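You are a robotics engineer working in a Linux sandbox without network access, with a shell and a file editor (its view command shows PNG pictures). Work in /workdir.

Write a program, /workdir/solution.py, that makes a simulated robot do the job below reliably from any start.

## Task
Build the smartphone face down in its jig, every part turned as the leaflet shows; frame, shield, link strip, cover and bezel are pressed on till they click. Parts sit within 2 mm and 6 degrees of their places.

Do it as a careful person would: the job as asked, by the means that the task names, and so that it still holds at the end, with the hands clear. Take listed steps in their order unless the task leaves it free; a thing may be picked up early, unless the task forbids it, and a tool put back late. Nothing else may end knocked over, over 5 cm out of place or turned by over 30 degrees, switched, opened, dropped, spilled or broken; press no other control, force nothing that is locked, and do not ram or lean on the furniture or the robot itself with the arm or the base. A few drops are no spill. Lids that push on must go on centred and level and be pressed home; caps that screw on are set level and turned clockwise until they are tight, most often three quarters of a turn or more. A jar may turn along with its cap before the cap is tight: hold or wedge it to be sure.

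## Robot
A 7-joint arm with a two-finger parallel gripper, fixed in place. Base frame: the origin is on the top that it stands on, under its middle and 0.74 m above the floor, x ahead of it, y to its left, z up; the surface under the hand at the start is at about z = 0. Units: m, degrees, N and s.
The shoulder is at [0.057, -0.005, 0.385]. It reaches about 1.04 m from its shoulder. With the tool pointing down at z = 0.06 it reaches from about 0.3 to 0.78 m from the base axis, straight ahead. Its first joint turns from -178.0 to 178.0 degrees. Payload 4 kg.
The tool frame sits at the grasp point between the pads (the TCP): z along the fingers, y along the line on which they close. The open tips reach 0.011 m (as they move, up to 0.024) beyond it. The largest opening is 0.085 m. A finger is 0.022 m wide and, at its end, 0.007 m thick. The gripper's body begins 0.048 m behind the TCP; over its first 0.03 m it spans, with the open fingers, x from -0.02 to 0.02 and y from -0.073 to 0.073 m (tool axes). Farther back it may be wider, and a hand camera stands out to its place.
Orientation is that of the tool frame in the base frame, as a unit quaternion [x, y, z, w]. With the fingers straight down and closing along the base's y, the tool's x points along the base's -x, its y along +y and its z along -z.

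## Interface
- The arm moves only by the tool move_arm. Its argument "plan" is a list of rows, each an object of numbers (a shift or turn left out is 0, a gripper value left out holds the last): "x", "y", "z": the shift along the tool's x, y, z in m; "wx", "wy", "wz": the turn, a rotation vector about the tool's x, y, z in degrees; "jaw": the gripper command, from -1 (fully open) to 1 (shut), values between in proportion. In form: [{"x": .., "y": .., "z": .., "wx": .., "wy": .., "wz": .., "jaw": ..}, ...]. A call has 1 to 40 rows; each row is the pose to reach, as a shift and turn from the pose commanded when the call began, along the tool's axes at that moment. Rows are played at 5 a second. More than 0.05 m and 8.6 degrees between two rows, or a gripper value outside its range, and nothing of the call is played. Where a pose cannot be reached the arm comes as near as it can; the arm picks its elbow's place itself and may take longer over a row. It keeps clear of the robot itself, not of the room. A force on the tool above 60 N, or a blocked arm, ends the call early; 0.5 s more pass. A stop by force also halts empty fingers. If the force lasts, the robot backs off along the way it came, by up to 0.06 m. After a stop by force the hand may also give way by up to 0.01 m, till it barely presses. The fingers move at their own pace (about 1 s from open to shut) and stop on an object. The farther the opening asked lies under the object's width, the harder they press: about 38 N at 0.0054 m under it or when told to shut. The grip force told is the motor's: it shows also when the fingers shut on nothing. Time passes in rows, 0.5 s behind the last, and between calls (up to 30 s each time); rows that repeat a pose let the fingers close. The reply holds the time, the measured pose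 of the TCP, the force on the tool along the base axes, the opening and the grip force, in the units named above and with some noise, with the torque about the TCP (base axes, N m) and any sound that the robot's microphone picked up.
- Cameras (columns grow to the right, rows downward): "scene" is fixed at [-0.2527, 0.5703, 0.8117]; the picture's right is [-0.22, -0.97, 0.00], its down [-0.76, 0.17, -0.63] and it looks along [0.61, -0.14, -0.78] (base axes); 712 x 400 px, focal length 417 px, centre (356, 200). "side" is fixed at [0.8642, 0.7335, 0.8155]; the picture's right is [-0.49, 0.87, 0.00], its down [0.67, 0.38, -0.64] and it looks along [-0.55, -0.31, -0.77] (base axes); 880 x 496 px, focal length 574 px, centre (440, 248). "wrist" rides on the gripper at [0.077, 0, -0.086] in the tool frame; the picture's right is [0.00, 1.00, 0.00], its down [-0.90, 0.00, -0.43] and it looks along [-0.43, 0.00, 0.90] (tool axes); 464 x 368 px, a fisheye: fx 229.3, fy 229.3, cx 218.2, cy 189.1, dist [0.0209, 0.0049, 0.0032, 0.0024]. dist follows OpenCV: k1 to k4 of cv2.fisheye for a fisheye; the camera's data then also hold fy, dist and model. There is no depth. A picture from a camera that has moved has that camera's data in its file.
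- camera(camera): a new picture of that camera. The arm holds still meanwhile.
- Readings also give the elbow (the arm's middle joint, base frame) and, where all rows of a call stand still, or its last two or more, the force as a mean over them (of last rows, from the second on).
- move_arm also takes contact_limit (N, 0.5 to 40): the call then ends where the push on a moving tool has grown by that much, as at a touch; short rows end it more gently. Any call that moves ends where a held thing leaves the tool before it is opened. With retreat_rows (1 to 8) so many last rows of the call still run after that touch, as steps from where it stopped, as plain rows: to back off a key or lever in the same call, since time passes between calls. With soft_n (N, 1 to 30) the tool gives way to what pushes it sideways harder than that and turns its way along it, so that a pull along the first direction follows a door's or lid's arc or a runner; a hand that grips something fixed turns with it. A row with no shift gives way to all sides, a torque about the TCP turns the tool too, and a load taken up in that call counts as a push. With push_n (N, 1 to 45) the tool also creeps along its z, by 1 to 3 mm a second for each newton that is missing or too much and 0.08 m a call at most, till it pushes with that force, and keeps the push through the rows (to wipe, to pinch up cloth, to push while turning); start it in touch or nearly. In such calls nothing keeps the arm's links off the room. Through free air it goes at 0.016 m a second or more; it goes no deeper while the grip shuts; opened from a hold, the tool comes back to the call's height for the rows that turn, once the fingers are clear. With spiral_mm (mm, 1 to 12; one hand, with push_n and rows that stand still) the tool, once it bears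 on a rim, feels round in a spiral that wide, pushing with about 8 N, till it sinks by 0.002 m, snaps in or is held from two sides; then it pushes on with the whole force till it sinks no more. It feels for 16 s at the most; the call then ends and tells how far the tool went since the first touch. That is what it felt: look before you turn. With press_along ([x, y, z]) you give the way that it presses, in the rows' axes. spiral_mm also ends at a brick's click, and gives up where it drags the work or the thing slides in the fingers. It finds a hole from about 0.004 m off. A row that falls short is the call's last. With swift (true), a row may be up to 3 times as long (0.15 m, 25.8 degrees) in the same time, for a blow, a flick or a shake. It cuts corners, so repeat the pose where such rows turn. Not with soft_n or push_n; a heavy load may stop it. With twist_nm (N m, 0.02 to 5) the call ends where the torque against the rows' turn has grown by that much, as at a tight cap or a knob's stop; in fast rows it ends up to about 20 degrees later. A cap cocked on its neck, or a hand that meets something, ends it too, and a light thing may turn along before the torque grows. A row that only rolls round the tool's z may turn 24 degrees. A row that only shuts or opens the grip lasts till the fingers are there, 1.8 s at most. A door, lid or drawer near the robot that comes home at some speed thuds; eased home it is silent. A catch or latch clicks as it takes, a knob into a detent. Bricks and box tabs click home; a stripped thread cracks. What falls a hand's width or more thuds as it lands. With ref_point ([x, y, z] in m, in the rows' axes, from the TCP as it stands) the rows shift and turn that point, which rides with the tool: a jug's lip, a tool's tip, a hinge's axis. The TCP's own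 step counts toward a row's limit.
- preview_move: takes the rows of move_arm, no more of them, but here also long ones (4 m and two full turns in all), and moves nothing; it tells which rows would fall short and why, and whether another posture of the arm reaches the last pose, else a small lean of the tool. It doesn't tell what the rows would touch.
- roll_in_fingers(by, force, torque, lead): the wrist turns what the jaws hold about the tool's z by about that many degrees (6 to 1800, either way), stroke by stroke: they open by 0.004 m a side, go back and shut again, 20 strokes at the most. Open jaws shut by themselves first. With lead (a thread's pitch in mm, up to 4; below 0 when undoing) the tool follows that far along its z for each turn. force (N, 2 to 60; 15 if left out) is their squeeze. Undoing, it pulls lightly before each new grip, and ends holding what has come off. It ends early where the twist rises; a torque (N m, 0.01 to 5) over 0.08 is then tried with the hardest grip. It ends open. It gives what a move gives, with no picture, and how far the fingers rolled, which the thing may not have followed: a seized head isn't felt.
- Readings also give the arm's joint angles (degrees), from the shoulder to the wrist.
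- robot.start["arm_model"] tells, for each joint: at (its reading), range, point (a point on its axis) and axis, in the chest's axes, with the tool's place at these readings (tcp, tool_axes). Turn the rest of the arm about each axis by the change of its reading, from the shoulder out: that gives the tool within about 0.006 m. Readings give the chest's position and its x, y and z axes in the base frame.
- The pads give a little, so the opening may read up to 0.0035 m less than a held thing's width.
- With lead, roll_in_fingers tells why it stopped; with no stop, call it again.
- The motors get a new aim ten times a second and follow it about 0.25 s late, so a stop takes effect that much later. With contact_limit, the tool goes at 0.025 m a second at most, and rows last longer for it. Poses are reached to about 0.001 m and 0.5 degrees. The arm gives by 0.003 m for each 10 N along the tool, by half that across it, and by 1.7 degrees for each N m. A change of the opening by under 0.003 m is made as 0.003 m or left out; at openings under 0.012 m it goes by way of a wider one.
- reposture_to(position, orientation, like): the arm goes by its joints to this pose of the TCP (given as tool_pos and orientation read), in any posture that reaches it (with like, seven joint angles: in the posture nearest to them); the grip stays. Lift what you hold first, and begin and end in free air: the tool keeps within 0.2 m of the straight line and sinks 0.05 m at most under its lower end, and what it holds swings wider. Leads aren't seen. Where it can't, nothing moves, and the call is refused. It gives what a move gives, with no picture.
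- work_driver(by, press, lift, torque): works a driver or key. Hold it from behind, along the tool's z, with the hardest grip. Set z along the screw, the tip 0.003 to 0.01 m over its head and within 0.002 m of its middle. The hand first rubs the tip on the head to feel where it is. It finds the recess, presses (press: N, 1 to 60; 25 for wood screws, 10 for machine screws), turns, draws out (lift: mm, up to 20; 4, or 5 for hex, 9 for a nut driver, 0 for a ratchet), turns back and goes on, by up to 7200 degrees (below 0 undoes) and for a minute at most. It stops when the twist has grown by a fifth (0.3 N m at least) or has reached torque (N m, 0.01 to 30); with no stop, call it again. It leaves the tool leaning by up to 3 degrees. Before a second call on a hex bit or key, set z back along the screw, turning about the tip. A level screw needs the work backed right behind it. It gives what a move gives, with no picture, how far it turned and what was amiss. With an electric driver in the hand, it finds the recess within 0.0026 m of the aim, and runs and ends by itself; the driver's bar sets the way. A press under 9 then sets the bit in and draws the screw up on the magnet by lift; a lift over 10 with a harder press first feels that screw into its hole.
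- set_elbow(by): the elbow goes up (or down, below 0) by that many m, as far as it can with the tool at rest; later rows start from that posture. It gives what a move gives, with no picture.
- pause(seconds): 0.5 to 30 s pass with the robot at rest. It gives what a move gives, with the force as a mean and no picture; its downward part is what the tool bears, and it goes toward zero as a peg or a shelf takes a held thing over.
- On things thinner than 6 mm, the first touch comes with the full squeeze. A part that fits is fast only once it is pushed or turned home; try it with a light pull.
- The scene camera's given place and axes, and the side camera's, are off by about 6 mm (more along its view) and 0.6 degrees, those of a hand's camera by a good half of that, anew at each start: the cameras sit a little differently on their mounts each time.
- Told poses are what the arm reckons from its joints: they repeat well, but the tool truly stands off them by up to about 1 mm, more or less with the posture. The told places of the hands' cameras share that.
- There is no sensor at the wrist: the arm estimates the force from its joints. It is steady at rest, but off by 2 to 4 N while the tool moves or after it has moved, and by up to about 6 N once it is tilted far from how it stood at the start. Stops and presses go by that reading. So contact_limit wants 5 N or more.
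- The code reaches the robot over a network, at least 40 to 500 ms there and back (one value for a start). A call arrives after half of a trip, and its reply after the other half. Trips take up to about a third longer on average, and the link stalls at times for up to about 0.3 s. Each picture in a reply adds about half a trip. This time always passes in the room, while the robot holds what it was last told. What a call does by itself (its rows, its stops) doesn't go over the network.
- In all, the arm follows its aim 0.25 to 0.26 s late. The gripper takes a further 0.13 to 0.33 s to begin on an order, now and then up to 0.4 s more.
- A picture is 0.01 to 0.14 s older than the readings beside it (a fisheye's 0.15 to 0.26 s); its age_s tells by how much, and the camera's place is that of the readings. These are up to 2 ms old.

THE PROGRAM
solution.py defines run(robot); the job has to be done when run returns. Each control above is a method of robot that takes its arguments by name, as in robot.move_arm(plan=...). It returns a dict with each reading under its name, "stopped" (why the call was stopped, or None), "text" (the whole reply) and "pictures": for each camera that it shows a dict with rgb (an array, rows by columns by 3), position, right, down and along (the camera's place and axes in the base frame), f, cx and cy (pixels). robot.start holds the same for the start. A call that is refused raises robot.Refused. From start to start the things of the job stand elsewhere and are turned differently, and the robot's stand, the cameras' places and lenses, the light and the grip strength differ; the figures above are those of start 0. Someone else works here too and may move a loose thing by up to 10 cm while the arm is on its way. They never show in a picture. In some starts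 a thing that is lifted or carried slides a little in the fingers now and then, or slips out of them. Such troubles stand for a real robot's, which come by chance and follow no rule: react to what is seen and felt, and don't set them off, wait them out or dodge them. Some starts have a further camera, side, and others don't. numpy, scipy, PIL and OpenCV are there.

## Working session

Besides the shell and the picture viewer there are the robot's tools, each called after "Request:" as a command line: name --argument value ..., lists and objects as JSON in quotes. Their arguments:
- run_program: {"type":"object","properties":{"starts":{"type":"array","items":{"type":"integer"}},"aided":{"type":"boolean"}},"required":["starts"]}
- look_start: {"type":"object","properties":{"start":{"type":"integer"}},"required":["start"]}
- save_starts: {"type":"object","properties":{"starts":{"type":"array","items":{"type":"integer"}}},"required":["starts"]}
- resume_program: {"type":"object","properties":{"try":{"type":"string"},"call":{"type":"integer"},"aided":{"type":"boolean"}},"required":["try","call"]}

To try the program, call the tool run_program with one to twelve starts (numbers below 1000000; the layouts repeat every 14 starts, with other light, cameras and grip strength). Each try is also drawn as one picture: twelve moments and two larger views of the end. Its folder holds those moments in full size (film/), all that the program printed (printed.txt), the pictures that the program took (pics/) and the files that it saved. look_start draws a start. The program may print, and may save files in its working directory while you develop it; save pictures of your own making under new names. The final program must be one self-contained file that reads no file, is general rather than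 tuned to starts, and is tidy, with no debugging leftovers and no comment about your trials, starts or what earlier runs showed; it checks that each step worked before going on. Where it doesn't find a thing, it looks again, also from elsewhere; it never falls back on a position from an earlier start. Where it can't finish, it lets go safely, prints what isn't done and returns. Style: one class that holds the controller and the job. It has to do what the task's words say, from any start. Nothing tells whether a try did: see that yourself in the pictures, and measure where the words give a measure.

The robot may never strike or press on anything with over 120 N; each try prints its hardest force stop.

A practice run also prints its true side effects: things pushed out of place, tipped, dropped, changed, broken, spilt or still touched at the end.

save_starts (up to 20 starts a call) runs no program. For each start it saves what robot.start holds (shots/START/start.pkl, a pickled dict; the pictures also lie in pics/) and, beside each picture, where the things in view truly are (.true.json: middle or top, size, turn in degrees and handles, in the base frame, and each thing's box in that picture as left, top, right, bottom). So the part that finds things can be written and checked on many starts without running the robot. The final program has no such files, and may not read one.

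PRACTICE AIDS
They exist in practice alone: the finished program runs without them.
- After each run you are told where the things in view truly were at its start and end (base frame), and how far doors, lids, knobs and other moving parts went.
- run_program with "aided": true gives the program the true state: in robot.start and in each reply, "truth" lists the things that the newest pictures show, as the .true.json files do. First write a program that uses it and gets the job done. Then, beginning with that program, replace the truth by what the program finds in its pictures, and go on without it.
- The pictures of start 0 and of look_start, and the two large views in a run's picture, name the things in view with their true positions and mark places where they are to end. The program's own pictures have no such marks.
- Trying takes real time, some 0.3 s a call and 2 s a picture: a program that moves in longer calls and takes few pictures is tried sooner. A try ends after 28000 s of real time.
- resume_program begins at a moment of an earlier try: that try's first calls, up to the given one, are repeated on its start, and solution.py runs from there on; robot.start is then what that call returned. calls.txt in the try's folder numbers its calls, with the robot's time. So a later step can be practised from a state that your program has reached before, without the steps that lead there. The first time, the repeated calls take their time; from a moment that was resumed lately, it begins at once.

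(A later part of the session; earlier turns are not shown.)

```bash
cd /workdir; cat src/60_job.py src/90_run.py
```

```text
    # ------------------------------------------------------------------ carrying parts

    def last_look(self, name, views):
        """The pose of the part under the hand. It must be where the earlier views showed it, as far as it is in sight."""
        noted, view = self.poses[name], self.picture()
        bodies = self.occluders(name, noted)
        edges = self.apply(noted, self.models[name]['points'])
        if self.hidden(edges, self.eye_of(view)[:3, 3], bodies + [view['hand']], 2 * MM).mean() > .8:
            return noted
        pose, share = self.fit(name, noted, [view], (4, 4, .02, .05, .05, 4), (6, 4, 3, 2, 2), bodies)
        self.log('last look', fmt(np.linalg.inv(noted) @ pose), share)
        faded = self.colour_score(name, noted, [view], bodies) < .3 * self.colour_score(name, noted, views, bodies)
        if faded or share < .3 or np.linalg.norm((pose - noted)[:3, 3]) > 3 * MM:
            raise Trouble(f'the {name} is no longer where it was')
        self.place(name, pose)
        return pose

    def take(self, name, plan, views):
        """Grips a part as planned and lifts it."""
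        self.log('PLAN', name, fmt(self.poses[name]), 'hold', fmt(plan['hold'] @ FACE_DOWN), *(f'{k} {plan[k]:.4f}' for k in ('cost', 'width', 'bite')))
        width = plan['width']
        self.open_to(width + PLAY)
        self.travel(self.poses[name] @ plan['hold'])
        pose = self.last_look(name, views)
        tool = self.shifted(pose @ plan['hold'], (0, 0, -np.clip(2.4 * MM - 2 * plan['bite'], 0, 1.2 * MM)))
        self.glide(self.shifted(tool, .008 * pose[:3, 2]), step=.012)
        self.glide(tool, step=2 * MM, rest=3, contact_limit=7)
        if not self.reply['stopped']:
            self.settle(tool, .5 * MM, 1)
        self.log('at grip', fmt(np.linalg.inv(tool) @ self.tool))
        self.open_to(width - SQUEEZE)
        if self.reply['gripper_force'] < 5:
            self.open_to(width + RELEASE)
            self.open_to(width - SQUEEZE - MM)
        self.log('closed', fmt(np.linalg.inv(tool) @ self.tool), self.width, self.reply['gripper_force'], self.force)
        if abs(self.width - width) > 2 * MM or self.reply['gripper_force'] < 2.5:
            self.open_to(width + PLAY)
            raise Trouble(f'the fingers missed the {name}')
        self.held, self.held_width = name, self.width
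        self.grip = self.squared(np.linalg.inv(self.tool) @ pose)
        self.glide(self.shifted(self.aim, (0, 0, .008)), step=.003)
        self.rise()

    def squared(self, grip):
        """A part's pose in the hand once the pads have centred it and laid its sides flat against them."""
        middle = self.pose((0, 0, self.models[self.held]['shape'][0, 5] / 2))
        grip = grip @ middle
        axis = grip[:3, np.argmax(abs(grip[1, :2]))]
        grip[:3, :3] = self.pose(turn=np.cross(axis * np.sign(axis[1]), (0, 1, 0)))[:3, :3] @ grip[:3, :3]
        grip[1, 3] = 0
        return grip @ np.linalg.inv(middle)

    def track_held(self, view):
        """Corrects the held part's pose in the hand from a picture, also after it has slid or swung in the fingers."""
        name = self.held
        crosswise = abs(self.grip[1, 0]) > .7
        spread = (.4, 3, .3, 3, .5, 1) if crosswise else (3, .4, .3, .5, 3, 1)
        tip = self.pose((0, 0, self.tip_reach(self.width)))
        fits = []
        for swing, slide in itertools.product((0, -10, 10), (0, -4, 4)):
            start = self.tool @ tip @ self.pose((slide * MM, 0, 0), (0, swing * DEG, 0)) @ np.linalg.inv(tip) @ self.grip
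            riders = [self.boxes_of(other, start @ np.linalg.inv(self.poses[name]) @ self.poses[other])
                      for other in self.fitted if self.rests_on(other, name)]
            pose, share = self.fit(name, start, [view], spread, (5, 4, 3, 2, 2), riders)
            fits.append((share / (1.3 if swing or slide else 1), pose))
            if fits[0][0] > .5:
                break
        share, pose = max(fits, key=lambda entry: entry[0])
        self.log('   grip', fmt(np.linalg.inv(self.poses[name]) @ pose), round(share, 2), len(fits))
        if share > .2:
            self.grip = np.linalg.inv(self.tool) @ pose
            self.place(name, pose)

    def rub(self, centre, radius):
        """Moves the tool once round a small level circle and back to its centre."""
        circle = [(radius * np.cos(angle), radius * np.sin(angle), 0) for angle in np.linspace(0, 2.25 * np.pi, 10)]
        self.follow([self.shifted(centre, shift) for shift in circle] + [centre] * 2)

    def set_in(self, name):
        """Carries the held part to its seat, lines it up by sight, lowers it and lets go."""
        rim = -self.headroom(self.underside(name, self.seat_of(name), 2 * MM), name).min()
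        self.travel(self.seat_of(name) @ np.linalg.inv(self.grip))
        for height in (rim + .003, rim + .0015):
            view = self.picture()
            self.track_held(view)
            if self.track_phone([view]) < .3:
                self.find_phone()
                self.travel(self.seat_of(name) @ np.linalg.inv(self.grip))
                self.track_phone([self.picture()])
            tool = self.seat_of(name) @ np.linalg.inv(self.grip)
            drop = max(0, -self.headroom(self.apply(tool, self.finger_points(self.width, RELEASE, half=.0105)), name).min())
            if drop > 5 * MM:
                raise Trouble(f'the {name} has shifted in the fingers')
            self.glide(self.shifted(tool, (0, 0, max(height, drop + MM))), step=.008, rest=2)
        floor = max(drop, HOVER if name in CLICKING else 0)
        self.log('above', 'rim', round(rim / MM, 1), 'drop', round(drop / MM, 1), fmt(np.linalg.inv(self.seat_of(name)) @ self.poses[name]))
        self.settle(self.shifted(tool, (0, 0, max(rim, floor) + .6 * MM)), .3 * MM, 4)
        for radius in (1.1 * MM, 1.8 * MM, 2.5 * MM, None):
            self.glide(self.at_height(self.aim, tool[2, 3] + floor - .8 * MM), step=.7 * MM, rest=3, contact_limit=6)
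            self.log('down', fmt(np.linalg.inv(self.seat_of(name)) @ self.poses[name]), self.force)
            sunk = self.tool[2, 3] < tool[2, 3] + floor + min(1.3 * MM, (rim - floor) / 2)
            if sunk or radius is None or rim < floor + .8 * MM:
                break
            self.rub(self.at_height(tool, self.tool[2, 3] - 1.2 * MM), radius)
            self.glide(self.shifted(self.tool, (0, 0, -.5 * MM)))
        self.release()
        self.place(name, self.seat_of(name))

    def release(self):
        self.held = None
        self.open_to(self.held_width + RELEASE)
        self.glide(self.shifted(self.aim, (0, 0, .008)), step=.003)
        self.rise()

    def set_down(self, spot=None):
        """Puts the held part down gently, on a spot or else right where it is."""
        name = self.held
        if spot is not None:
            self.travel(spot @ np.linalg.inv(self.grip))
            if self.upright(name) and spot[2, 2] > .9:
                self.track_held(self.picture())
            self.glide(self.lifted(spot @ np.linalg.inv(self.grip)))
        points = np.r_[self.underside(name, self.poses[name]), self.apply(self.poses[name], self.corners_of(name)),
                       self.apply(self.tool, self.finger_points(self.width, RELEASE))]
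        fall = self.headroom(points, name).min()
        self.glide(self.shifted(self.aim, (0, 0, min(0, .005 - fall))), step=.008)
        self.glide(self.shifted(self.aim, (0, 0, -.001 - min(fall, .005))), step=MM, rest=2, contact_limit=6)
        self.log('set down', name, fmt(self.poses[name]), round(fall / MM, 1))
        self.release()
        self.let_lie(name)

    def let_go(self):
        """Leaves the hand empty and raised."""
        if self.held:
            name = self.held
            spots = (spot for spot in self.free_spots(name) if self.held and self.reaches(spot @ np.linalg.inv(self.grip)))
            for spot in itertools.islice(spots, 4):
                with contextlib.suppress(Trouble):
                    self.set_down(spot)
        with contextlib.suppress(Trouble):
            if self.held:
                self.set_down()
        with contextlib.suppress(Trouble):
            self.rise()

    # ------------------------------------------------------------------ pushing parts

    def touch_pose(self, name, opening, move):
        """A pose of the tool with its tips on the middle of a part's top, from which it can make a move."""
        pose, model = self.poses[name], self.models[name]
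        height = model['shape'][self.top_plate(model, np.zeros((1, 2)))[0], 5] if name == 'cover' else model['size'][2]
        top = self.pose(self.apply(pose, np.array([0, 0, height])), (0, 0, self.yaw_of(pose)))
        turns = np.arange(0, 360, 15 if opening else 90) * DEG
        options = []
        for turn, pitch in itertools.product(turns, np.array([0, -10, 10, -20, 20, -30, 30, -40, 40, -50, 50]) * DEG):
            tool = top @ self.hold_pose(opening, turn, 0, pitch)
            crowding = max(0, MM - self.headroom(self.apply(tool, self.finger_points(opening, 0)), name).min())
            stretch = max(np.linalg.norm(self.wrist_of(end)) for end in (tool, move @ tool))
            spin = abs(self.spin_of(tool) - self.joints[6])
            options.append((3 * abs(pitch) + 500 * crowding + 60 * max(0, stretch - .7) + .1 * spin, tool))
        for _, tool in sorted(options, key=lambda option: option[0]):
            if all(self.reaches(end) for end in (tool, self.lifted(tool), move @ tool)):
                return tool
        raise OutOfReach(f'the {name} is out of reach')

    def slide(self, name, goal, beyond=0.0, wiggle=0.0):
        """Slides a part toward a pose with the finger tips resting on its top. They go some way beyond, as they slip."""
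        pose = self.poses[name]
        self.shoved.append((name, goal))
        shift = (goal - pose)[:3, 3] * (1, 1, 0)
        shift *= 1.2 + beyond / max(np.linalg.norm(shift), .5 * MM)
        turn = 1.2 * self.yaw_of(goal @ np.linalg.inv(pose))
        count = 4 + int(max(np.linalg.norm(shift) / (2.5 * MM), abs(turn) / (2.5 * DEG)))
        moves = [self.pose(pose[:3, 3] + share * shift, (0, 0, share * turn)) @ self.pose(-pose[:3, 3])
                 for share in np.linspace(0, 1, min(count, 40))]
        opening = max(0, min(.04, self.models[name]['size'][:2].min() - .026))
        self.open_to(opening)
        tool = self.touch_pose(name, opening, moves[-1])
        self.log('SLIDE', name, np.round(shift / MM, 1), round(turn / DEG), fmt(tool @ FACE_DOWN))
        self.travel(tool)
        self.glide(self.shifted(tool, (0, 0, .005)), step=.008)
        self.glide(self.shifted(tool, (0, 0, -.005)), step=.5 * MM, contact_limit=5)
        tool = self.at_height(tool, self.tool[2, 3] - 1.5 * MM)
        self.follow([move @ tool for move in moves])
        self.log('slid', fmt(np.linalg.inv(self.aim) @ self.tool), self.force)
        if wiggle:
            self.rub(self.aim, wiggle)
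        self.glide(self.shifted(self.aim, (0, 0, .008)), step=.003)
        self.rise()
        self.place(name, goal)

    def push(self, name, goal, start, finish):
        """Pushes one end of a long part sideways, so that it turns toward a pose."""
        self.log('PUSH', name, fmt(self.poses[name]), '->', fmt(goal), fmt(start @ FACE_DOWN))
        self.shoved.append((name, goal))
        self.open_to(PUSH_OPENING)
        self.travel(start)
        self.glide(self.shifted(start, (0, 0, .012)), step=.008)
        self.glide(start, step=1.5 * MM, rest=2, contact_limit=7)
        if not self.reply['stopped']:
            self.glide(finish, step=2 * MM, rest=2, contact_limit=12)
            self.place(name, goal)
            self.glide(self.shifted(self.aim, .15 * (start - finish)[:3, 3]))
        self.glide(self.shifted(self.aim, -.012 * start[:3, 2]), step=.004)
        self.rise()

    def press(self, name, force):
        """Presses on the middle of a part with the shut fingers."""
        self.open_to(0)
        tool = self.touch_pose(name, 0, np.eye(4))
        self.travel(tool)
        self.glide(self.shifted(tool, (0, 0, .004)), step=.008)
        self.glide(self.shifted(tool, (0, 0, -.004 - force / 2000)), step=.6 * MM, contact_limit=force)
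        self.log('pressed', name, fmt(np.linalg.inv(tool) @ self.tool), self.force)
        self.glide(self.shifted(self.aim, (0, 0, .008)), step=.002)
        self.rise()

    def press_strip(self, force):
        """Presses on the link strip with one finger while the other, on the shield, keeps the main board from tipping."""
        ends = self.apply(self.poses['main board'], np.array([(-10, 6, 7.5), (-3, -41, 7.5)]) * MM)
        way = ends[1] - ends[0]
        opening = np.linalg.norm(way) - .007
        self.open_to(opening)
        middle = self.pose(ends.mean(0), (0, 0, np.arctan2(way[1], way[0])))
        tools = [middle @ self.hold_pose(opening, turn) for turn in (-np.pi / 2, np.pi / 2)]
        tool = min(tools, key=lambda tool: abs(self.spin_of(tool)) + 10 * (not self.reaches(tool)))
        self.travel(tool)
        self.glide(self.shifted(tool, (0, 0, .003)), step=.008, rest=2)
        snaps, drift = self.snaps, np.zeros(3)
        for depth in np.arange(0, 40, 2) * MM:
            self.glide(self.shifted(tool, drift - (0, 0, depth)), step=1.5 * MM, rest=3)
            error = (tool - self.tool)[:3, 3]
            drift += np.clip(.5 * error * (1, 1, 0), -MM, MM)
            if self.snaps > snaps or self.force[2] > force or error[2] > .009 or self.reply['stopped']:
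                break
        self.log('pressed strip', round(depth / MM), np.round(error / MM, 1), self.force, self.snaps - snaps)
        self.glide(self.shifted(tool, (0, 0, .004)), step=3 * MM)
        self.rise()

    # ------------------------------------------------------------------ the job

    def carry(self, name, plan, views):
        """Carries a part to its seat or to the spot that the plan names. The hold counts as failed till that is done."""
        self.failed_holds[name].append(plan['hold'])
        self.take(name, plan, views)
        if 'spot' in plan:
            self.set_down(plan['spot'])
        else:
            self.set_in(name)
        self.failed_holds[name].clear()

    def move(self, name, plan, views):
        """Carries a part as planned; or slides or pushes it, where it is hard to take."""
        pose, shove = self.poses[name], None
        hardness = self.awkwardness(name, pose) if not plan or plan['cost'] > AWKWARD else 0
        if not plan or hardness > AWKWARD and sum(other == name for other, _ in self.shoved) < 6:
            shove = self.plan_shove(name)
        self.log('carry', name, plan and round(plan['cost'], 1), 'hardness', round(hardness, 1), 'shove', shove and round(shove[0], 1))
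        if shove and (not plan or shove[0] < hardness - 1.5):
            shove[1]()
        elif plan:
            self.carry(name, plan, views)
        else:
            raise Trouble(f'the fingers find no room at the {name}')

    def in_the_way(self, name):
        """The loose parts that lie on a part or on the phone."""
        return [other for other in self.lying_on(name) + self.lying_on('jig') if other != name]

    def bring(self, name, views):
        """Sets a part on its seat, or else does one thing that makes way for that."""
        for other in self.in_the_way(name)[:1]:
            views = self.locate(other)
            if other in self.in_the_way(name):
                self.move(other, self.plan_detour(other), views)
            return
        if self.upright(name):
            plan = self.plan_grip(name, self.poses[name], self.seat_of(name))
            if not plan or plan['cost'] > AWKWARD:
                plan = min(filter(None, (plan, self.plan_detour(name))), key=lambda option: option['cost'], default=None)
        else:
            near_phone = (abs(self.gap(self.poses['jig'], self.poses[name])[0]) < (.07, .1, 1)).all()
            cramped = near_phone != (len(self.failed_holds[name]) % 4 > 1)
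            plan = cramped and self.plan_detour(name) or self.plan_righting(name) or self.plan_detour(name)
        self.move(name, plan, views)

    def sits_well(self, name, views, hovering, slack):
        """Whether a part lies on its seat, or just over it before it clicks, and not on a wall beside it.
        A small part may hide the wall of its pocket from the side, so it is also seen from straight above.
        """
        base = self.seats[name][0]
        pocketed = base == 'frame' and self.is_small(name)
        if pocketed:
            views = views + [self.look_at(self.top_of(name, self.poses[name]), .135, slant=0)]
        aside, turned, lowest, highest = self.misfit(name, views)
        if pocketed and aside + (highest - lowest) / 2 > 1.9 * MM * slack or base == 'main board' and lowest < -3 * MM:
            return False
        return (aside < (1.2 if hovering else 1.5) * MM * slack and turned < (2.2 if hovering else 3.5) * DEG * slack
                and aside + highest < 3.3 * MM * slack + HOVER * hovering)

    def mend(self, name, views, attempt):
        """Sets a part in anew, or nudges it toward its seat, more firmly with each attempt."""
        turned = abs(self.yaw_of(np.linalg.inv(self.seat_of(name)) @ self.poses[name]))
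        if turned > 15 * DEG or attempt % 3 == 2 or self.seats[name][0] in ('main board', 'battery'):
            plan = self.plan_grip(name, self.poses[name], self.seat_of(name))
            if plan:
                return self.carry(name, plan, views)
        walled = self.seats[name][0] not in ('main board', 'battery')
        self.slide(name, self.seat_of(name), min(1 + 2 * attempt, 6) * MM * walled, 1.2 * MM * walled)

    def check_board(self):
        """Finds the main board anew, as nothing holds it on the battery, and lays it back there if it has slid far."""
        views = self.locate('main board')
        self.place('main board', self.level(self.poses['main board']))
        self.track_phone(views)
        shift, turn = self.gap(self.seat_of('main board'), self.poses['main board'])
        self.log('BOARD', np.round(shift / MM, 1), np.round(turn / DEG, 1))
        if np.linalg.norm(shift) > 5 * MM or np.linalg.norm(turn) > 8 * DEG:
            self.install('main board')

    def install(self, name):
        """Works on a part till it is on its seat and, if it is one that clicks, has been heard to."""
        self.fitted.discard(name)
        base, snaps, presses, mends = self.seats[name][0], self.snaps, 0, 0
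        for _ in range(26):
            try:
                self.open_to(.085)
                for other in sorted(self.astray - {name}):
                    self.locate(other)
                waiting = name in CLICKING and self.snaps == snaps
                if base == 'main board':
                    if not waiting:
                        self.place(name, self.seat_of(name))
                        break
                    self.check_board()
                views = self.locate(name)
                slack = 1.7 if self.snaps > snaps or base == 'battery' else 1 + max(0, mends - 3) / 5
                if not self.upright(name) or self.distance_to_seat(name, self.poses[name]) > .006:
                    self.bring(name, views)
                elif not self.sits_well(name, views, waiting, slack):
                    self.log('MEND', name, mends)
                    mends += 1
                    self.mend(name, views, mends - 1)
                elif waiting:
                    presses += 1
                    if presses % 4 == 0:
                        self.mend(name, views, 2)
                    elif name == 'link strip':
                        self.press_strip(min(52, 43 + 3 * presses))
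                    else:
                        self.press(name, min(40, 25 + 5 * presses))
                else:
                    break
            except Trouble as trouble:
                print(f'{trouble}; trying again')
                self.let_go()
        else:
            raise Stuck(f'the {name} could not be put in its place')
        self.place(name, self.level(self.poses[name]))
        self.fitted.add(name)

    def check_inside(self):
        """Looks over the parts in the frame before they are covered, and sees to any that has come off its seat."""
        doubtful = []
        with contextlib.suppress(Trouble):
            views = [self.look_at(self.poses['frame'][:3, 3], .15, side) for side in (-17, 17)]
            self.track_phone(views)
            for name in [name for name in PARTS if self.seats[name][0] == 'frame' and name in self.fitted]:
                rating, pose = self.rate(name, self.poses[name], views, (2, 2, 1, 3, 3, 5), (4, 3, 2, 2))
                self.log('CHECK', name, round(rating, 2), fmt(np.linalg.inv(self.seat_of(name)) @ pose))
                if rating < .36 or self.distance_to_seat(name, pose) > 1.7 * MM:
                    doubtful.append(name)
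        for name in doubtful:
            self.install(name)

    def prepare(self):
        """Gets to know the bench."""
        for attempt in range(3):
            try:
                self.calibrate(self.find_jig())
                break
            except Trouble:
                if attempt == 2:
                    raise
        self.survey()
        self.find_leaflet()
        self.find_trays()
        self.take_stock()

    def build(self):
        """Does the whole job, and leaves the hand empty and clear of it."""
        try:
            self.prepare()
            for name, base, place in STEPS:
                self.log('=====', name)
                if name == 'cover':
                    self.check_inside()
                self.seats[name] = base, place
                self.install(name)
            print('the phone is built')
        except (Trouble, Stuck) as trouble:
            print(f'{trouble}; not done: {", ".join(name for name in PARTS if name not in self.fitted)}')
        self.let_go()
        with contextlib.suppress(Trouble):
            self.open_to(.085)
            self.climb(.12)


def run(robot):
    PhoneBuilder(robot).build()
```

```bash
cd /workdir; cat src/40_find.py
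```

```text
    # ------------------------------------------------------------------ getting to know the bench

    def find_jig(self):
        """Finds the jig from afar and confirms it from above."""
        self.glide(self.shifted(self.tool, (0, 0, max(0, .38 - self.tool[2, 3]))))
        for bearing in (None, -50, 0, 50):
            if bearing is not None:
                self.swing(self.pose(self.shoulder + .4 * self.pose(turn=(0, 0, bearing * DEG))[:3, 0]) @ FACE_DOWN)
            found = [guess for view in self.fixed_views() + [self.picture()]
                     for guess in self.candidates('jig', view, (.35, 0), .6, PAD[2], 2)]
            for _, guess in sorted(found, key=lambda guess: -guess[0])[:2]:
                with contextlib.suppress(OutOfReach):
                    view = self.look_at(guess[:3, 3], .47)
                    pose, share = self.sight_jig(view, guess)
                    if share > .4 and self.colour_score('jig', pose, [view]) > .35:
                        return pose
        raise Trouble('the jig is nowhere to be seen')

    def sight_jig(self, view, guess):
        pose = self.candidates('jig', view, guess[:3, 3], .13, PAD[2], 1)[0][1]
        return self.fit('jig', pose, [view], (20, 20, 10, 2, 2, 10), (10, 8, 6, 4, 3, 2))

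    def calibrate(self, jig):
        """Learns from the jig how the hand camera truly sits and how it shows colours."""
        views, sightings = [], []
        first = 2.3 if self.joints[6] > 0 else -2.3
        for (distance, side), share in zip(((.25, 0), (.14, 15), (.14, -15)) * 2, (1, 1, .33, -.33, -.33, -1)):
            views.append(self.look_at(self.apply(jig, PAD), distance, side, first * share))
            jig = self.level(self.sight_jig(views[-1], jig)[0])
            sightings.append(jig[:3, 3].copy())
        rows = [np.c_[np.eye(3), -self.eye_of(view)[:3, :3]] for view in views] + [np.eye(6)[2], .05 * np.eye(6)[3:]]
        solution = np.linalg.lstsq(np.vstack(rows), np.concatenate(sightings + [np.zeros(4)]), rcond=None)[0]
        jig[:3, 3], self.mount = solution[:3], self.mount @ self.pose(solution[3:])
        jig, _ = self.fit('jig', jig, views, (5, 5, 1, .3, .3, 3), (6, 5, 4, 3, 2), calibrate=True)
        jig[2, 3] = self.feel_height(self.apply(jig, PAD)) - PAD[2]
        jig, share = self.fit('jig', self.level(jig), views, (5, 5, .005, .3, .3, 3), (5, 4, 3, 2, 2), calibrate=True)
        if share < .55:
            raise Trouble('the views of the jig do not agree')
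        margin = np.stack(np.meshgrid((-.042, .042), np.linspace(-.06, .06, 30), .0135), -1).reshape(-1, 3)
        slate = np.median(np.vstack([self.colours_at(view, self.apply(jig, margin)) for view in views]), 0)
        self.balance = self.balance * np.float32(COLOURS['slate'][0] / slate * np.sqrt(slate.mean() / 85))
        label = np.stack(np.meshgrid(np.linspace(-.03, .03, 40), np.linspace(-.079, -.071, 8), .0135), -1).reshape(-1, 3)
        ends = [self.level(jig) @ self.pose(turn=(0, 0, turn)) for turn in (0, np.pi)]
        self.poses['jig'] = max(ends, key=lambda end: sum(
            self.colours_at(view, self.apply(end, label)).mean(1).std() for view in views[::3]))
        self.table = jig[2, 3]

    def colours_at(self, view, points):
        return self.sample(view, self.project(view, points)[0][None])[0]

    def feel_height(self, point):
        """The height at which the shut fingers touch a surface that is seen at a point."""
        self.open_to(0)
        tool = self.pose(point + (0, 0, self.tip_reach(0)), (0, 0, self.yaw_of(self.tool @ FACE_DOWN))) @ FACE_DOWN
        self.travel(tool)
        self.glide(self.shifted(tool, (0, 0, .008)), step=.008)
        self.glide(self.shifted(tool, (0, 0, -.012)), step=.6 * MM, contact_limit=6)
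        touched = self.reply['stopped']
        height = self.tool[2, 3] - self.tip_reach(0)
        self.glide(self.lifted(self.tool), step=.012)
        self.open_to(.085)
        if not touched:
            raise Trouble('the fingers felt nothing where the jig was seen')
        return height

    def fixed_views(self):
        """New pictures from the cameras that stand in the room."""
        return [self.view_of(self.robot.camera(camera=name)['pictures'][name]) for name in self.cameras]

    def survey(self, rows=(-.04,)):
        """Looks over the bench on both sides of the jig."""
        self.overview = []
        for y, x in itertools.product(rows, (0, -.22, -.44, .22, .44)):
            with contextlib.suppress(OutOfReach):
                self.overview.append(self.look_at(self.apply(self.poses['jig'], np.array([x, y, .01])), .27))

    def overview_of(self, pose, radius=.24):
        return [view for view in self.overview if np.linalg.norm((view['middle'] - pose[:3, 3])[:2]) < radius]

    def find_leaflet(self):
        """Finds the leaflet, which leans back behind the jig, by its pale face and the table round its foot."""
        lean = self.pose(turn=(62 * DEG, 0, 0)) @ self.pose((0, LEAFLET[1], 0))
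        face = self.apply(lean, np.stack(np.meshgrid(np.linspace(-.2, .2, 15), (-.14, -.125, -.08), 0), -1).reshape(-1, 3))
        ground = np.array([(x, y, 0) for x in np.linspace(-.2, .2, 15) for y in (-.008, -.02)]
                          + [(a * x, y, 0) for a in (-1, 1) for x in (.22, .235) for y in (0, .01, .02)])
        options = np.array([self.poses['jig'] @ self.pose((x, y, 0), (0, 0, yaw * DEG)) for x, y, yaw in itertools.product(
            np.arange(-.12, .121, .015), np.arange(.11, .3, .01), range(-27, 28, 3))])
        points = np.einsum('nij,pj->npi', options[:, :3, :3], np.r_[face, ground]) + options[:, None, :3, 3]
        score = 0
        for view in self.fixed_views() + self.overview:
            pixels, seen = self.project(view, points)
            rgb = self.sample(view, pixels)
            paleness = self.likeness(rgb, 'white') - self.likeness(rgb, 'table')
            score = score + (seen * paleness) @ np.r_[np.ones(len(face)), -np.ones(len(ground))]
        self.leaflet = options[np.argmax(score)] @ lean

    def find_trays(self):
        """Finds the two blue trays. The small one is known by the parts on its stands."""
        found = sorted((guess for view in self.overview for guess in self.candidates(
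            'large tray', view, view['middle'], .12, .008, 1)), key=lambda guess: -guess[0])
        first = found[0][1]
        second = next((pose for _, pose in found if np.linalg.norm(pose[:3, 3] - first[:3, 3]) > .25), first)
        options = []
        for places in ((first, second), (second, first)):
            for name, pose in zip(TRAYS, places):
                pose[2, 3] = self.table
                self.poses[name] = self.turned_like(name, pose, self.poses['jig'])
                self.track_tray(name, self.overview_of(pose, .3))
            stands = {name: self.stand_of(name) for name in STANDS}
            stocked = sum(self.colour_score(name, stand, self.overview_of(stand)) for name, stand in stands.items())
            options.append((stocked, dict(self.poses)))
        self.poses = max(options, key=lambda option: option[0])[1]

    def track_tray(self, name, views, slack=15, least=0.0):
        """Corrects a tray's pose, off by about slack mm, if at least a share of its edges agree. Tells whether they did."""
        reaches = (14, 12, 9, 6, 4, 3, 2) if slack > 5 else (6, 4, 3, 2)
        pose, share = self.fit(name, self.poses[name], views, (slack, slack, .01, .01, .01, slack / 2),
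                               reaches, self.occluders(name, self.poses[name]))
        if share >= least:
            self.poses[name] = pose
        return share >= least

    # ------------------------------------------------------------------ what lies where

    def rests_on(self, name, base):
        """Whether a thing is the base, or has been fitted onto it directly or through others."""
        return name == base or name in self.fitted and self.rests_on(self.seats[name][0], base)

    def place(self, name, pose):
        """Notes a thing's pose, and moves along what has been fitted onto it."""
        moved = pose @ np.linalg.inv(self.poses[name])
        for other in self.poses:
            if self.rests_on(other, name):
                self.poses[other] = moved @ self.poses[other]

    def seat_of(self, name):
        base, place = self.seats[name]
        return self.poses[base] @ self.pose(np.array(place) * MM)

    def stand_of(self, name):
        return self.poses['small tray'] @ self.pose(np.r_[STANDS[name][:2], 11] * MM)

    def on_stand(self, name, pose, within):
        return name in STANDS and np.linalg.norm((pose - self.stand_of(name))[:3, 3]) < within

    def top_of(self, name, pose):
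        return self.apply(pose, np.array([0, 0, self.models[name]['points'][:, 2].mean()]))

    def underside(self, name, pose, margin=0.0):
        """Points all over a part's underside, and as far beyond its edges as the margin says."""
        sides = [np.linspace(-half, half, int(half / .002) + 4) for half in self.models[name]['size'][:2] / 2 + margin]
        return self.apply(pose, np.stack(np.meshgrid(*sides, 0), -1).reshape(-1, 3))

    def turned_like(self, name, pose, reference):
        """Of the turns in which a thing looks the same, the one nearest to a reference."""
        step = 2 * np.pi / SYMMETRY.get(name, 1)
        return pose @ self.pose(turn=(0, 0, step * round((self.yaw_of(reference) - self.yaw_of(pose)) / step)))

    def headroom(self, points, *without):
        """How far points lie above the table and, for the lower ones, above the things on it, each along its own up."""
        room = points[:, 2] - self.table
        low = np.flatnonzero(room < room.min() + .045)
        points = points[low]
        least, most = points.min(0), points.max(0)
        for name, pose in self.poses.items():
            model = self.models[name]
            near = (np.maximum(least - pose[:3, 3], pose[:3, 3] - most)[:2] < .71 * model['size'].max()).all()
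            if near and not any(self.rests_on(name, other) for other in without):
                local = (points - pose[:3, 3]) @ pose[:3, :3]
                over = (abs(local[:, :2]) < model['size'][:2] / 2).all(1)
                if over.any():
                    tops = np.append(model['shape'][:, 5], -1)[self.top_plate(model, local[over, :2])]
                    room[low[over]] = np.minimum(room[low[over]], local[over, 2] - tops)
        return room

    def rested(self, name, pose, view=None):
        """Where a part would come to rest if it sank through a pose, straight down or along a view's line of sight."""
        way = self.eye_of(view)[:3, 3] - self.top_of(name, pose) if view else np.array([0, 0, 1])
        for height in np.arange(.044, -MM, -2 * MM):
            lowered = self.shifted(pose, way / way[2] * (self.table + height - pose[2, 3]))
            if np.quantile(self.headroom(self.underside(name, lowered, -MM), name), .25) < MM:
                break
        return lowered

    def let_lie(self, name):
        """Notes how a part is likely to lie after it has left the fingers."""
        own = self.poses[name] @ self.models[name]['frame']
        pose, self.models[name] = max(((own @ np.linalg.inv(model['frame']), model) for model in self.attitudes[name]),
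                                      key=lambda option: option[0][2, 2])
        self.place(name, self.rested(name, self.level(pose)))

    def upright(self, name):
        return self.models[name] is self.attitudes[name][0]

    def loose(self, *without):
        return [name for name in PARTS if name in self.poses and name not in self.fitted and name not in without]

    def lying_on(self, name):
        """The loose parts that lie on a part."""
        size, back = self.models[name]['size'], np.linalg.inv(self.poses[name])
        points = {other: self.underside(other, back @ self.poses[other], -MM) for other in self.loose(name)}
        return [other for other, local in points.items()
                if ((abs(local[:, :2]) < size[:2] / 2).all(1) & (local[:, 2] > size[2] / 2)).any()]

    def occluders(self, name, pose):
        """The boxes of the parts that may hide some of a thing at a pose."""
        moved, reach = pose @ np.linalg.inv(self.poses.get(name, pose)), .09 + .6 * self.models[name]['size'].max()
        return [self.boxes_of(other, moved @ self.poses[other] if self.rests_on(other, name) else self.poses[other])
                for other in PARTS if other in self.poses and other not in (name, self.seats.get(name, ('',))[0])
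                and (self.rests_on(other, name) or self.apart(self.poses[other], pose) < reach)]

    # ------------------------------------------------------------------ finding parts

    def plausibility(self, name, pose):
        """Whether a part could be at a pose, from 0 to 1: not inside other things that look like it, nor in the air."""
        model = self.models[name]
        if model['size'].max() > .1:
            return 1.0
        level = np.clip(.75 * model['flank'], 2 * MM, 4.5 * MM)
        points = self.underside(name, pose @ self.pose((0, 0, level)), -1.5 * MM)
        bridging = self.fitted & {'link strip'}
        room = self.headroom(points, name, *bridging)
        in_fixed = (self.headroom(points, name, *bridging, *self.loose()) < 0).mean()
        afloat = room.min() > level + .008 and 'cover' in self.poses
        doubt = (1 - .4 * (room < 0).mean()) if self.upright(name) else .75 * (room > 0).mean() ** 3
        if name == 'shield' or not self.upright(name):
            doubt *= 1 - .7 * self.share_over(LOOKALIKES.get(model['colours'][0], ()), points, name)
        lean = self.tilt_of(pose) / ((28 + 22 * abs(model['frame'][2, 2])) * DEG)
        return doubt * (1 - in_fixed) ** 3 * (.4 if afloat else 1) / (1 + lean ** 4)

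    def share_over(self, colours, points, without):
        """The share of the points at which the uppermost surface is close by and has one of some colours."""
        over, nearest = np.zeros(len(points), bool), np.full(len(points), .016)
        for name in self.poses:
            model, local = self.models[name], self.apply(np.linalg.inv(self.poses[name]), points)
            plates = self.top_plate(model, local[:, :2])
            heights = local[:, 2] - model['shape'][plates, 5]
            top = (plates >= 0) & (heights < nearest) & (name != without)
            over[top], nearest[top] = np.isin(model['colours'], colours)[plates[top]], heights[top]
        return over.mean()

    def rate(self, name, start, views, spread, reaches):
        """Fits a part to views from a starting pose: (rating from 0 to 1, pose)."""
        pose, share = self.fit(name, start, views, spread, reaches, self.occluders(name, start))
        for extent in (.92,) if self.upright(name) else (.92, .55):
            share *= self.colour_score(name, pose, views, self.occluders(name, pose), extent)
        return share * self.plausibility(name, pose), pose

    def guesses(self, name, views, stand=False):
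        """The poses in which wide views may show a part, best first: (rating, pose)."""
        found = [(score, self.rested(name, pose, view)) for view in views
                 for score, pose in self.candidates(name, view, view['middle'], .16, self.table + .015, 4)]
        found.sort(key=lambda guess: -guess[0] * self.plausibility(name, guess[1]))
        tries = [(self.stand_of(name), (4, 4, .2, .2, .2, 2), .5)] if stand else []
        tries += [(pose, (8, 8, 3, 8, 8, 10), 0) for _, pose in found[:10]]
        rated = []
        for pose, spread, bonus in tries:
            if len(rated) < 6 and all(self.apart(pose, other) > .008 for _, other in rated):
                near = [view for view in views if np.linalg.norm((view['middle'] - pose[:3, 3])[:2]) < .24] or views
                rating, pose = self.rate(name, pose, near, spread, (6, 4, 3, 2, 2))
                rated.append(((rating + .1 * bonus) * (1 + bonus), pose))
        return sorted(rated, key=lambda guess: -guess[0])

    def take_stock(self):
        """Notes where the overview shows each part. The small ones are likelier to lie in their tray than elsewhere."""
        tray, bounds = self.poses['small tray'], self.models['small tray']['size'] / 2
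        for name in sorted(PARTS, key=lambda name: (name == 'cover', -self.models[name]['size'].prod())):
            favour = 2 * self.is_small(name)
            _, pose = max(self.guesses(name, self.overview, name in STANDS),
                          key=lambda guess: guess[0] * (1 + favour * (abs(self.gap(tray, guess[1])[0]) < bounds)[:2].all()))
            self.poses[name] = self.turned_like(name, pose, self.poses['jig'])

    def strays(self, name, views):
        """Where something of a part's size shows on a tray or the table, and nothing else is noted: (rating, pose)."""
        others = [self.boxes_of(other, pose) for other, pose in self.poses.items() if other not in TRAYS + (name,)]
        cell, size = 2 * MM, self.attitudes[name][0]['size']
        for view in views:
            rgb, seen, points = self.plan_view(view, view['middle'], .2, self.table, cell)
            known = self.hidden(points.reshape(-1, 3), self.eye_of(view)[:3, 3], others, 3 * MM).reshape(seen.shape)
            bare = np.maximum(self.likeness(rgb, 'tray', 1.2), self.likeness(rgb, 'table', 1.2)) > .4
            seen[[0, -1]] = seen[:, [0, -1]] = False
            unknown = cv2.morphologyEx(np.uint8(~bare & ~known), cv2.MORPH_OPEN, np.ones((3, 3)))
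            count, labels = cv2.connectedComponents(unknown | ~seen)
            for blob in (labels == label for label in range(1, count)):
                mismatch = abs(np.log(blob.sum() * cell ** 2 / (1.2 * size[:2].prod())))
                if seen[blob].all() and mismatch < 1.3:
                    pose = self.pose(points[blob].mean(0) - (0, 0, size[2] / 2))
                    yield .4 - .15 * mismatch, self.rested(name, pose, view)

    def search(self, name, views):
        """The places at which wide views may show a part, however it lies, best first."""
        noted, found, strays = self.models[name], [], list(self.strays(name, views))
        for self.models[name] in self.attitudes[name]:
            found += self.guesses(name, views)
            if max(rating for rating, _ in found) > .5:
                break
        self.models[name], places = noted, []
        found = [(rating + .3 * any(self.apart(pose, other) < .012 for _, other in strays), pose) for rating, pose in found]
        for rating, pose in sorted(found + strays, key=lambda guess: -guess[0]):
            if rating > .05 and all(self.apart(pose, other) > .02 for other in places):
                places.append(pose)
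        return places[:4]

    def refine(self, name, start, views):
        """The fit to close views from a starting pose: (rating, pose). Lying flat is the likelier way."""
        pose, _ = self.fit(name, start, views, (8, 8, 8, 20, 20, 12), (10, 8, 6, 4), self.occluders(name, start))
        rating, pose = self.rate(name, pose, views, (4, 4, 4, 10, 10, 8), (3, 2, 2))
        favour, fits = 1.05 if self.upright(name) else 1.3, [(rating, pose)]
        for flat in [pose] if self.tilt_of(pose) < 9 * DEG else [pose, start]:
            rating, flat = self.rate(name, self.level(flat), views, (2, 2, 2, .05, .05, 3), (4, 3, 2, 2))
            fits.append((favour * rating, flat))
        return max(fits, key=lambda entry: entry[0])

    def shows_hollow(self, name, pose, views):
        """Whether a can lies with its open side up: then its inner walls show as a dark line within a bright rim."""
        size = self.models[name]['size']
        inset, along = np.meshgrid(np.arange(-3.5, 3.5, .25) * MM, np.linspace(-.3, .3, 25), indexing='ij')
        depths = []
        for view, axis, side in itertools.product(views, (0, 1), (-1, 1)):
            plan = np.stack([side * (size[axis] / 2 - inset), along * size[1 - axis]][::1 - 2 * axis], -1)
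            rgb = self.sample(view, self.project(view, self.apply(pose, np.insert(plan, 2, size[2], -1)))[0])
            red = rgb[..., 0]
            rim = np.maximum.accumulate(red * (red > rgb[..., 1:].max(-1) + 8))
            floor = np.maximum.accumulate(red[::-1])[::-1]
            depths.append((np.maximum(np.minimum(rim, floor) - red, 0).max(0) / red.max(0)).mean())
        self.log('hollow', np.round(depths, 2))
        return np.median(depths) > .03

    def recognise(self, name, guess, views):
        """The best fit of a part to close views of a place, however it lies: (rating, pose, model)."""
        noted, rated, doubt = self.models[name], [], 1
        point = views[0]['middle']
        for model in self.attitudes[name]:
            self.models[name] = model
            found = [pose for _, pose in self.candidates(name, views[0], point, .035, point[2], 2)]
            starts = [guess] + found[:1] + [self.rested(name, pose, views[0]) for pose in found]
            if model is noted and guess is self.poses[name]:
                starts += [guess @ self.pose((x, y, 0)) for x, y in itertools.product((-.005, 0, .005), repeat=2) if x or y]
            for index, start in enumerate(starts):
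                if index < 2 or max(entry[0] for entry in rated) < .5:
                    for turn in (0, np.pi / 2) if name == 'shield' else (0,):
                        rating, pose = self.refine(name, start @ self.pose(turn=(0, 0, turn)), views)
                        known = model is noted and not self.upright(name) and self.apart(pose, guess) < .005
                        stowed = self.upright(name) and self.on_stand(name, pose, 4 * MM)
                        rated.append((rating * (1.5 if known else 1.3 if stowed else doubt), pose, model))
            if self.upright(name):
                doubt = 1 - max(entry[0] for entry in rated)
                if doubt < .6:
                    break
        rating, pose, model = max(rated, key=lambda entry: entry[0])
        if name == 'shield' and abs(model['frame'][2, 2]) > .5:
            self.models[name] = model
            self.models[name] = model = self.attitudes[name][int(self.shows_hollow(name, pose, views))]
            pose = pose if self.upright(name) else self.refine(name, pose, views)[1]
        self.models[name] = noted
        return rating, pose, model

    def grounded(self, name, pose, views):
        """The pose with its height taken from what the part lies on, where that is near the height that was seen."""
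        gap = self.headroom(self.underside(name, pose, -1.5 * MM), name, *self.lying_on(name)).min()
        if abs(gap) > 2 * MM or name in CLICKING and self.distance_to_seat(name, pose) < .005:
            return pose
        lowered = self.shifted(pose, (0, 0, -gap))
        return self.fit(name, lowered, views, (2, 2, .02, .05, .05, 2), (3, 2, 2), self.occluders(name, pose))[0]

    def distance_to_seat(self, name, pose):
        return self.apart(pose, self.seat_of(name))

    def inspect(self, name, guess, spin):
        """Looks closely at a place from two sides: (rating, pose, model, views)."""
        point, distance = self.top_of(name, guess), .135 + .2 * max(0, self.models[name]['size'].max() - .03)
        views = [self.look_at(point, distance, side, spin) for side in (-17, 17)]
        return (*self.recognise(name, guess, views), views)

    def leads(self, name):
        """Where a part may be: where it was last seen, then near there, then anywhere on the bench."""
        yield self.poses[name]
        print(f'looking for the {name}')
        place = self.poses[name][:3, 3]
        with contextlib.suppress(OutOfReach):
            if np.linalg.norm(place - self.poses['jig'][:3, 3]) < .12:
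                self.find_phone()
            yield from self.search(name, [self.look_at(place, .24, side) for side in (-12, 12)])
        for rows in ((-.04,), (.06, -.14), (.02, -.22)):
            self.survey(rows)
            for tray in TRAYS:
                self.track_tray(tray, self.overview_of(self.poses[tray], .3))
            yield from self.search(name, self.overview)

    def locate(self, name):
        """Finds a part precisely, and returns the views that show it or what covers it."""
        best = 0, None, None, None
        for count, guess in enumerate(self.leads(name)):
            with contextlib.suppress(OutOfReach):
                found = self.inspect(name, guess, self.likely_spin(name, guess))
                if found[0] > .15 and self.apart(found[1], guess) > .015:
                    found = self.inspect(name, found[1], None)
                self.log('RATING', name, round(found[0], 2), fmt(found[1]), fmt(found[2]['frame']) if found[2]['frame'][2, 2] < 1 else '')
                best = max(best, found, key=lambda entry: entry[0])
                if best[0] > min(.36, .42 - .012 * count):
                    break
                if self.lying_on(name) and name not in self.astray:
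                    return found[3]
        rating, pose, model, views = best
        if rating < .18:
            raise Stuck(f'the {name} is nowhere to be seen')
        self.models[name] = model
        self.astray.discard(name)
        self.place(name, self.turned_like(name, pose, self.poses['jig']) if self.upright(name) else pose)
        for tray in TRAYS:
            if self.apart(self.poses[tray], pose) < .17 and not self.track_tray(tray, views, 3, .4):
                self.track_tray(tray, views, 15, .42)
        if self.on_stand(name, pose, 3.5 * MM):
            shift = (pose - self.stand_of(name))[:3, 3] * (1, 1, 0)
            self.place('small tray', self.shifted(self.poses['small tray'], shift))
        self.place(name, self.grounded(name, self.poses[name], views))
        return views

    def likely_spin(self, name, pose):
        """The last joint's angle at which the hand is likely to take a part, so that it can look from there."""
        plan = self.distance_to_seat(name, pose) > .005 and self.plan_grip(name, pose, self.seat_of(name), ask=False)
        return self.spin_of(pose @ plan['hold']) if plan else None

    def track_phone(self, views):
        """Corrects the poses of the jig and of the large parts that show in it. Returns how well the jig was seen."""
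        on_top = ['cover'] if 'cover' in self.fitted else ['frame'] if 'frame' in self.fitted else ['display']
        if on_top == ['frame'] and self.held != 'link strip':  # the fingers that hold the strip hide the board
            on_top.append('main board')
        shares = []
        for name in ['jig'] + [name for name in on_top if name in self.fitted]:
            slack = 3 if name == 'jig' or self.seats[name][0] == 'battery' else .5
            spread = (slack, slack, .4 if name == 'jig' else .2, .1, .1, slack)
            reaches = (6, 4, 3, 2, 2) if slack > 1 else (2, 2, 2)
            pose, share = self.fit(name, self.poses[name], views, spread, reaches, self.occluders(name, self.poses[name]))
            shares.append(share)
            if share > .4:
                self.place(name, self.level(pose))
        return shares[0]

    def find_phone(self):
        """Finds the jig again after it has been moved."""
        view = self.look_at(self.poses['jig'][:3, 3], .35)
        sightings = []
        for name in {'jig', 'display', 'frame', 'cover'} & (self.fitted | {'jig'}):
            for _, pose in self.candidates(name, view, view['middle'], .13, self.top_of(name, self.poses[name])[2], 2):
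                pose = min((self.at_height(pose, self.table) @ self.pose(turn=(0, 0, turn)) for turn in (0, np.pi)),
                           key=lambda end: np.linalg.norm(self.gap(self.poses['jig'], end)[1]))
                sightings.append(self.fit('jig', pose, [view], (20, 20, .1, .1, .1, 10), (10, 8, 6, 4, 3, 2)))
        pose, share = max(sightings, key=lambda sighting: sighting[1])
        if share > .3:
            self.place('jig', self.level(pose))

    def anchored(self, name, view):
        """The view with its camera's place corrected, so that what a part is set on shows where it is noted."""
        noted, base = dict(self.poses), self.seats[name][0]
        self.track_phone([view])
        moved, self.poses = noted[base] @ np.linalg.inv(self.poses[base]), noted
        return dict(view, mounted=moved @ view['mounted'])

    def misfit(self, name, views):
        """How far a part lies off its seat: sideways, in its turn, and upward at its lowest and its highest corner."""
        self.track_phone(views)
        views = [self.anchored(name, view) for view in views]
        pose = self.poses[name]
        self.place(name, self.fit(name, pose, views, (2, 2, 2, 5, 5, 5), (3, 2, 2), self.occluders(name, pose))[0])
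        between = np.linalg.inv(self.seat_of(name)) @ self.poses[name]
        heights = self.underside(name, between)[:, 2]
        self.log('MISFIT', name, fmt(between), 'rise', round(heights.max() / MM, 2))
        return abs(between[:2, 3]).max(), abs(self.yaw_of(between)), heights.min(), heights.max()
```

```bash
cd /workdir; cat dev.py e_job.py
```

```text
import pickle, time, base64, zlib, traceback
def fmt(T): return f"{np.round(T[:3,3]*1e3,2).tolist()} {Rotation.from_matrix(T[:3,:3]).as_euler('ZYX',degrees=True).round(1).tolist()}"
BUDGET = 1900
class Dev(PhoneBuilder):
    calls = 0
    npic = 0
    def log(self, *a):
        with open('log.txt', 'a') as f: print(f"[{self.calls} t{self.reply['t']}]", *a, *([f'cpu {time.process_time():.0f}'] if a[0] == '=====' else []), file=f)
    def command(self, control, **k):
        if self.calls > BUDGET: raise SystemError('budget')
        try: super().command(control, **k)
        except Trouble as e:
            if not isinstance(e, OutOfReach): self.calls += 1; self.log('  SLIP', control, self.reply['stopped'], fmt(self.tool @ FACE_DOWN), self.width, self.reply['gripper_force']); raise
            self.log('  refused', e, k.get('position'), np.round(k.get('like', 0))); raise
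        self.calls += 1
        r = self.reply
        extra = [l for l in r['text'].split('\n') if l.split(':')[0] not in KNOWN]
        with open('trace.txt', 'a') as f:
            print(self.calls, r['t'], control, len(k.get('plan', ())), {a: b for a, b in k.items() if a not in ('plan', 'position', 'orientation', 'like')}, fmt(self.tool @ FACE_DOWN), 'w', r['width'], r['gripper_force'], 'F', self.force.tolist(), 'q', r['joint angles'], r['stopped'], extra, file=f)
        if r['stopped'] or extra: self.log('  !', control, r['stopped'], extra)
    def view_of(self, picture, hand=None):
        v = super().view_of(picture, hand); self.calls += 1; self.npic += 1
        v['id'] = self.calls
        pickle.dump(dict(picture=picture, tool=self.tool, width=self.width, hand=hand is not None, mount=self.mount, poses=dict(self.poses), held=self.held, grip=self.grip, fitted=set(self.fitted), att=self.att(), seats=dict(self.seats)), open(f'v{self.calls:04d}.pkl', 'wb'))
        return v
    def fit(self, name, pose, views, spread, *a, **k):
        T, s = super().fit(name, pose, views, spread, *a, **k)
        if 0: self.log('  fit', name, [v['id'] for v in views], spread, fmt(T), round(s, 2), ('mount ' + fmt(self.mount)) if k.get('calibrate') else '')
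        return T, s
    def reaches(self, tool):
        r = super().reaches(tool)
        if next(self.postures(tool), None) is not None and np.linalg.norm(tool[:2, 3]) <= .42: self.calls += 1
        return r
    def install(self, name):
        self.command('pause', seconds=.5); self.checkpoint(name)
        return super().install(name)
    def prepare(self):
        self.quiet = 1; super().prepare(); self.quiet = 0
    def let_go(self):
        import sys
        self.log('TROUBLE', sys.exc_info()[1]); super().let_go()
    def att(self): return {n: k for n in self.models for k, a in enumerate(self.attitudes[n]) if a is self.models[n] and k}
    def checkpoint(self, tag):
        st = {k: v for k, v in self.__dict__.items() if k not in ('robot', 'models', 'reply', 'attitudes') and not callable(v)}
        st['atts'] = self.att()
        pickle.dump(st, open(f'ck_{self.calls:04d}_{tag}.pkl'.replace(' ', '_'), 'wb'))
    @classmethod
    def make(cls, robot, state):
        if state is None: return cls(robot)
        self = cls.__new__(cls); self.robot = robot
        self.attitudes = {name: self.build_attitudes(name) for name in MODELS}; self.models = {name: a[0] for name, a in self.attitudes.items()}; self.astray = set(); self.shoved = []
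        self.__dict__.update(pickle.loads(zlib.decompress(base64.b64decode(state))))
        for n, k in getattr(self, 'atts', {}).items(): self.models[n] = self.attitudes[n][k]
        if 'tool_pos' in robot.start: self.note(robot.start)
        if not hasattr(self, 'aim'): self.aim = self.tool
        return self
KNOWN = {'stops so far','t','tool_pos','orientation','force','mean force','moment','width','gripper_force','joint angles','elbow',"joints allow a turn about the tool's z of",'chest position','chest axes'}
def tr(b,*keys):
    r=b.robot.camera(camera='wrist'); b.calls+=1
    T=r.get('truth') or []
    if isinstance(T,dict): T=T.get('things',T)
    for t in T:
        if any(k in t['name'] for k in keys): b.log('   TRUE',{k:v for k,v in t.items() if k not in('box','size')})
def run(robot):
    b=Dev.make(robot,STATE)
    try:
        if STATE is not None:
            global STEPS
            i=next(i for i,s in enumerate(STEPS) if s[0] not in b.fitted and b.seats[s[0]]==s[1:]); STEPS=STEPS[i:]; b.prepare=lambda:None
        b.build()
    except Exception: print(traceback.format_exc()[-700:])
```

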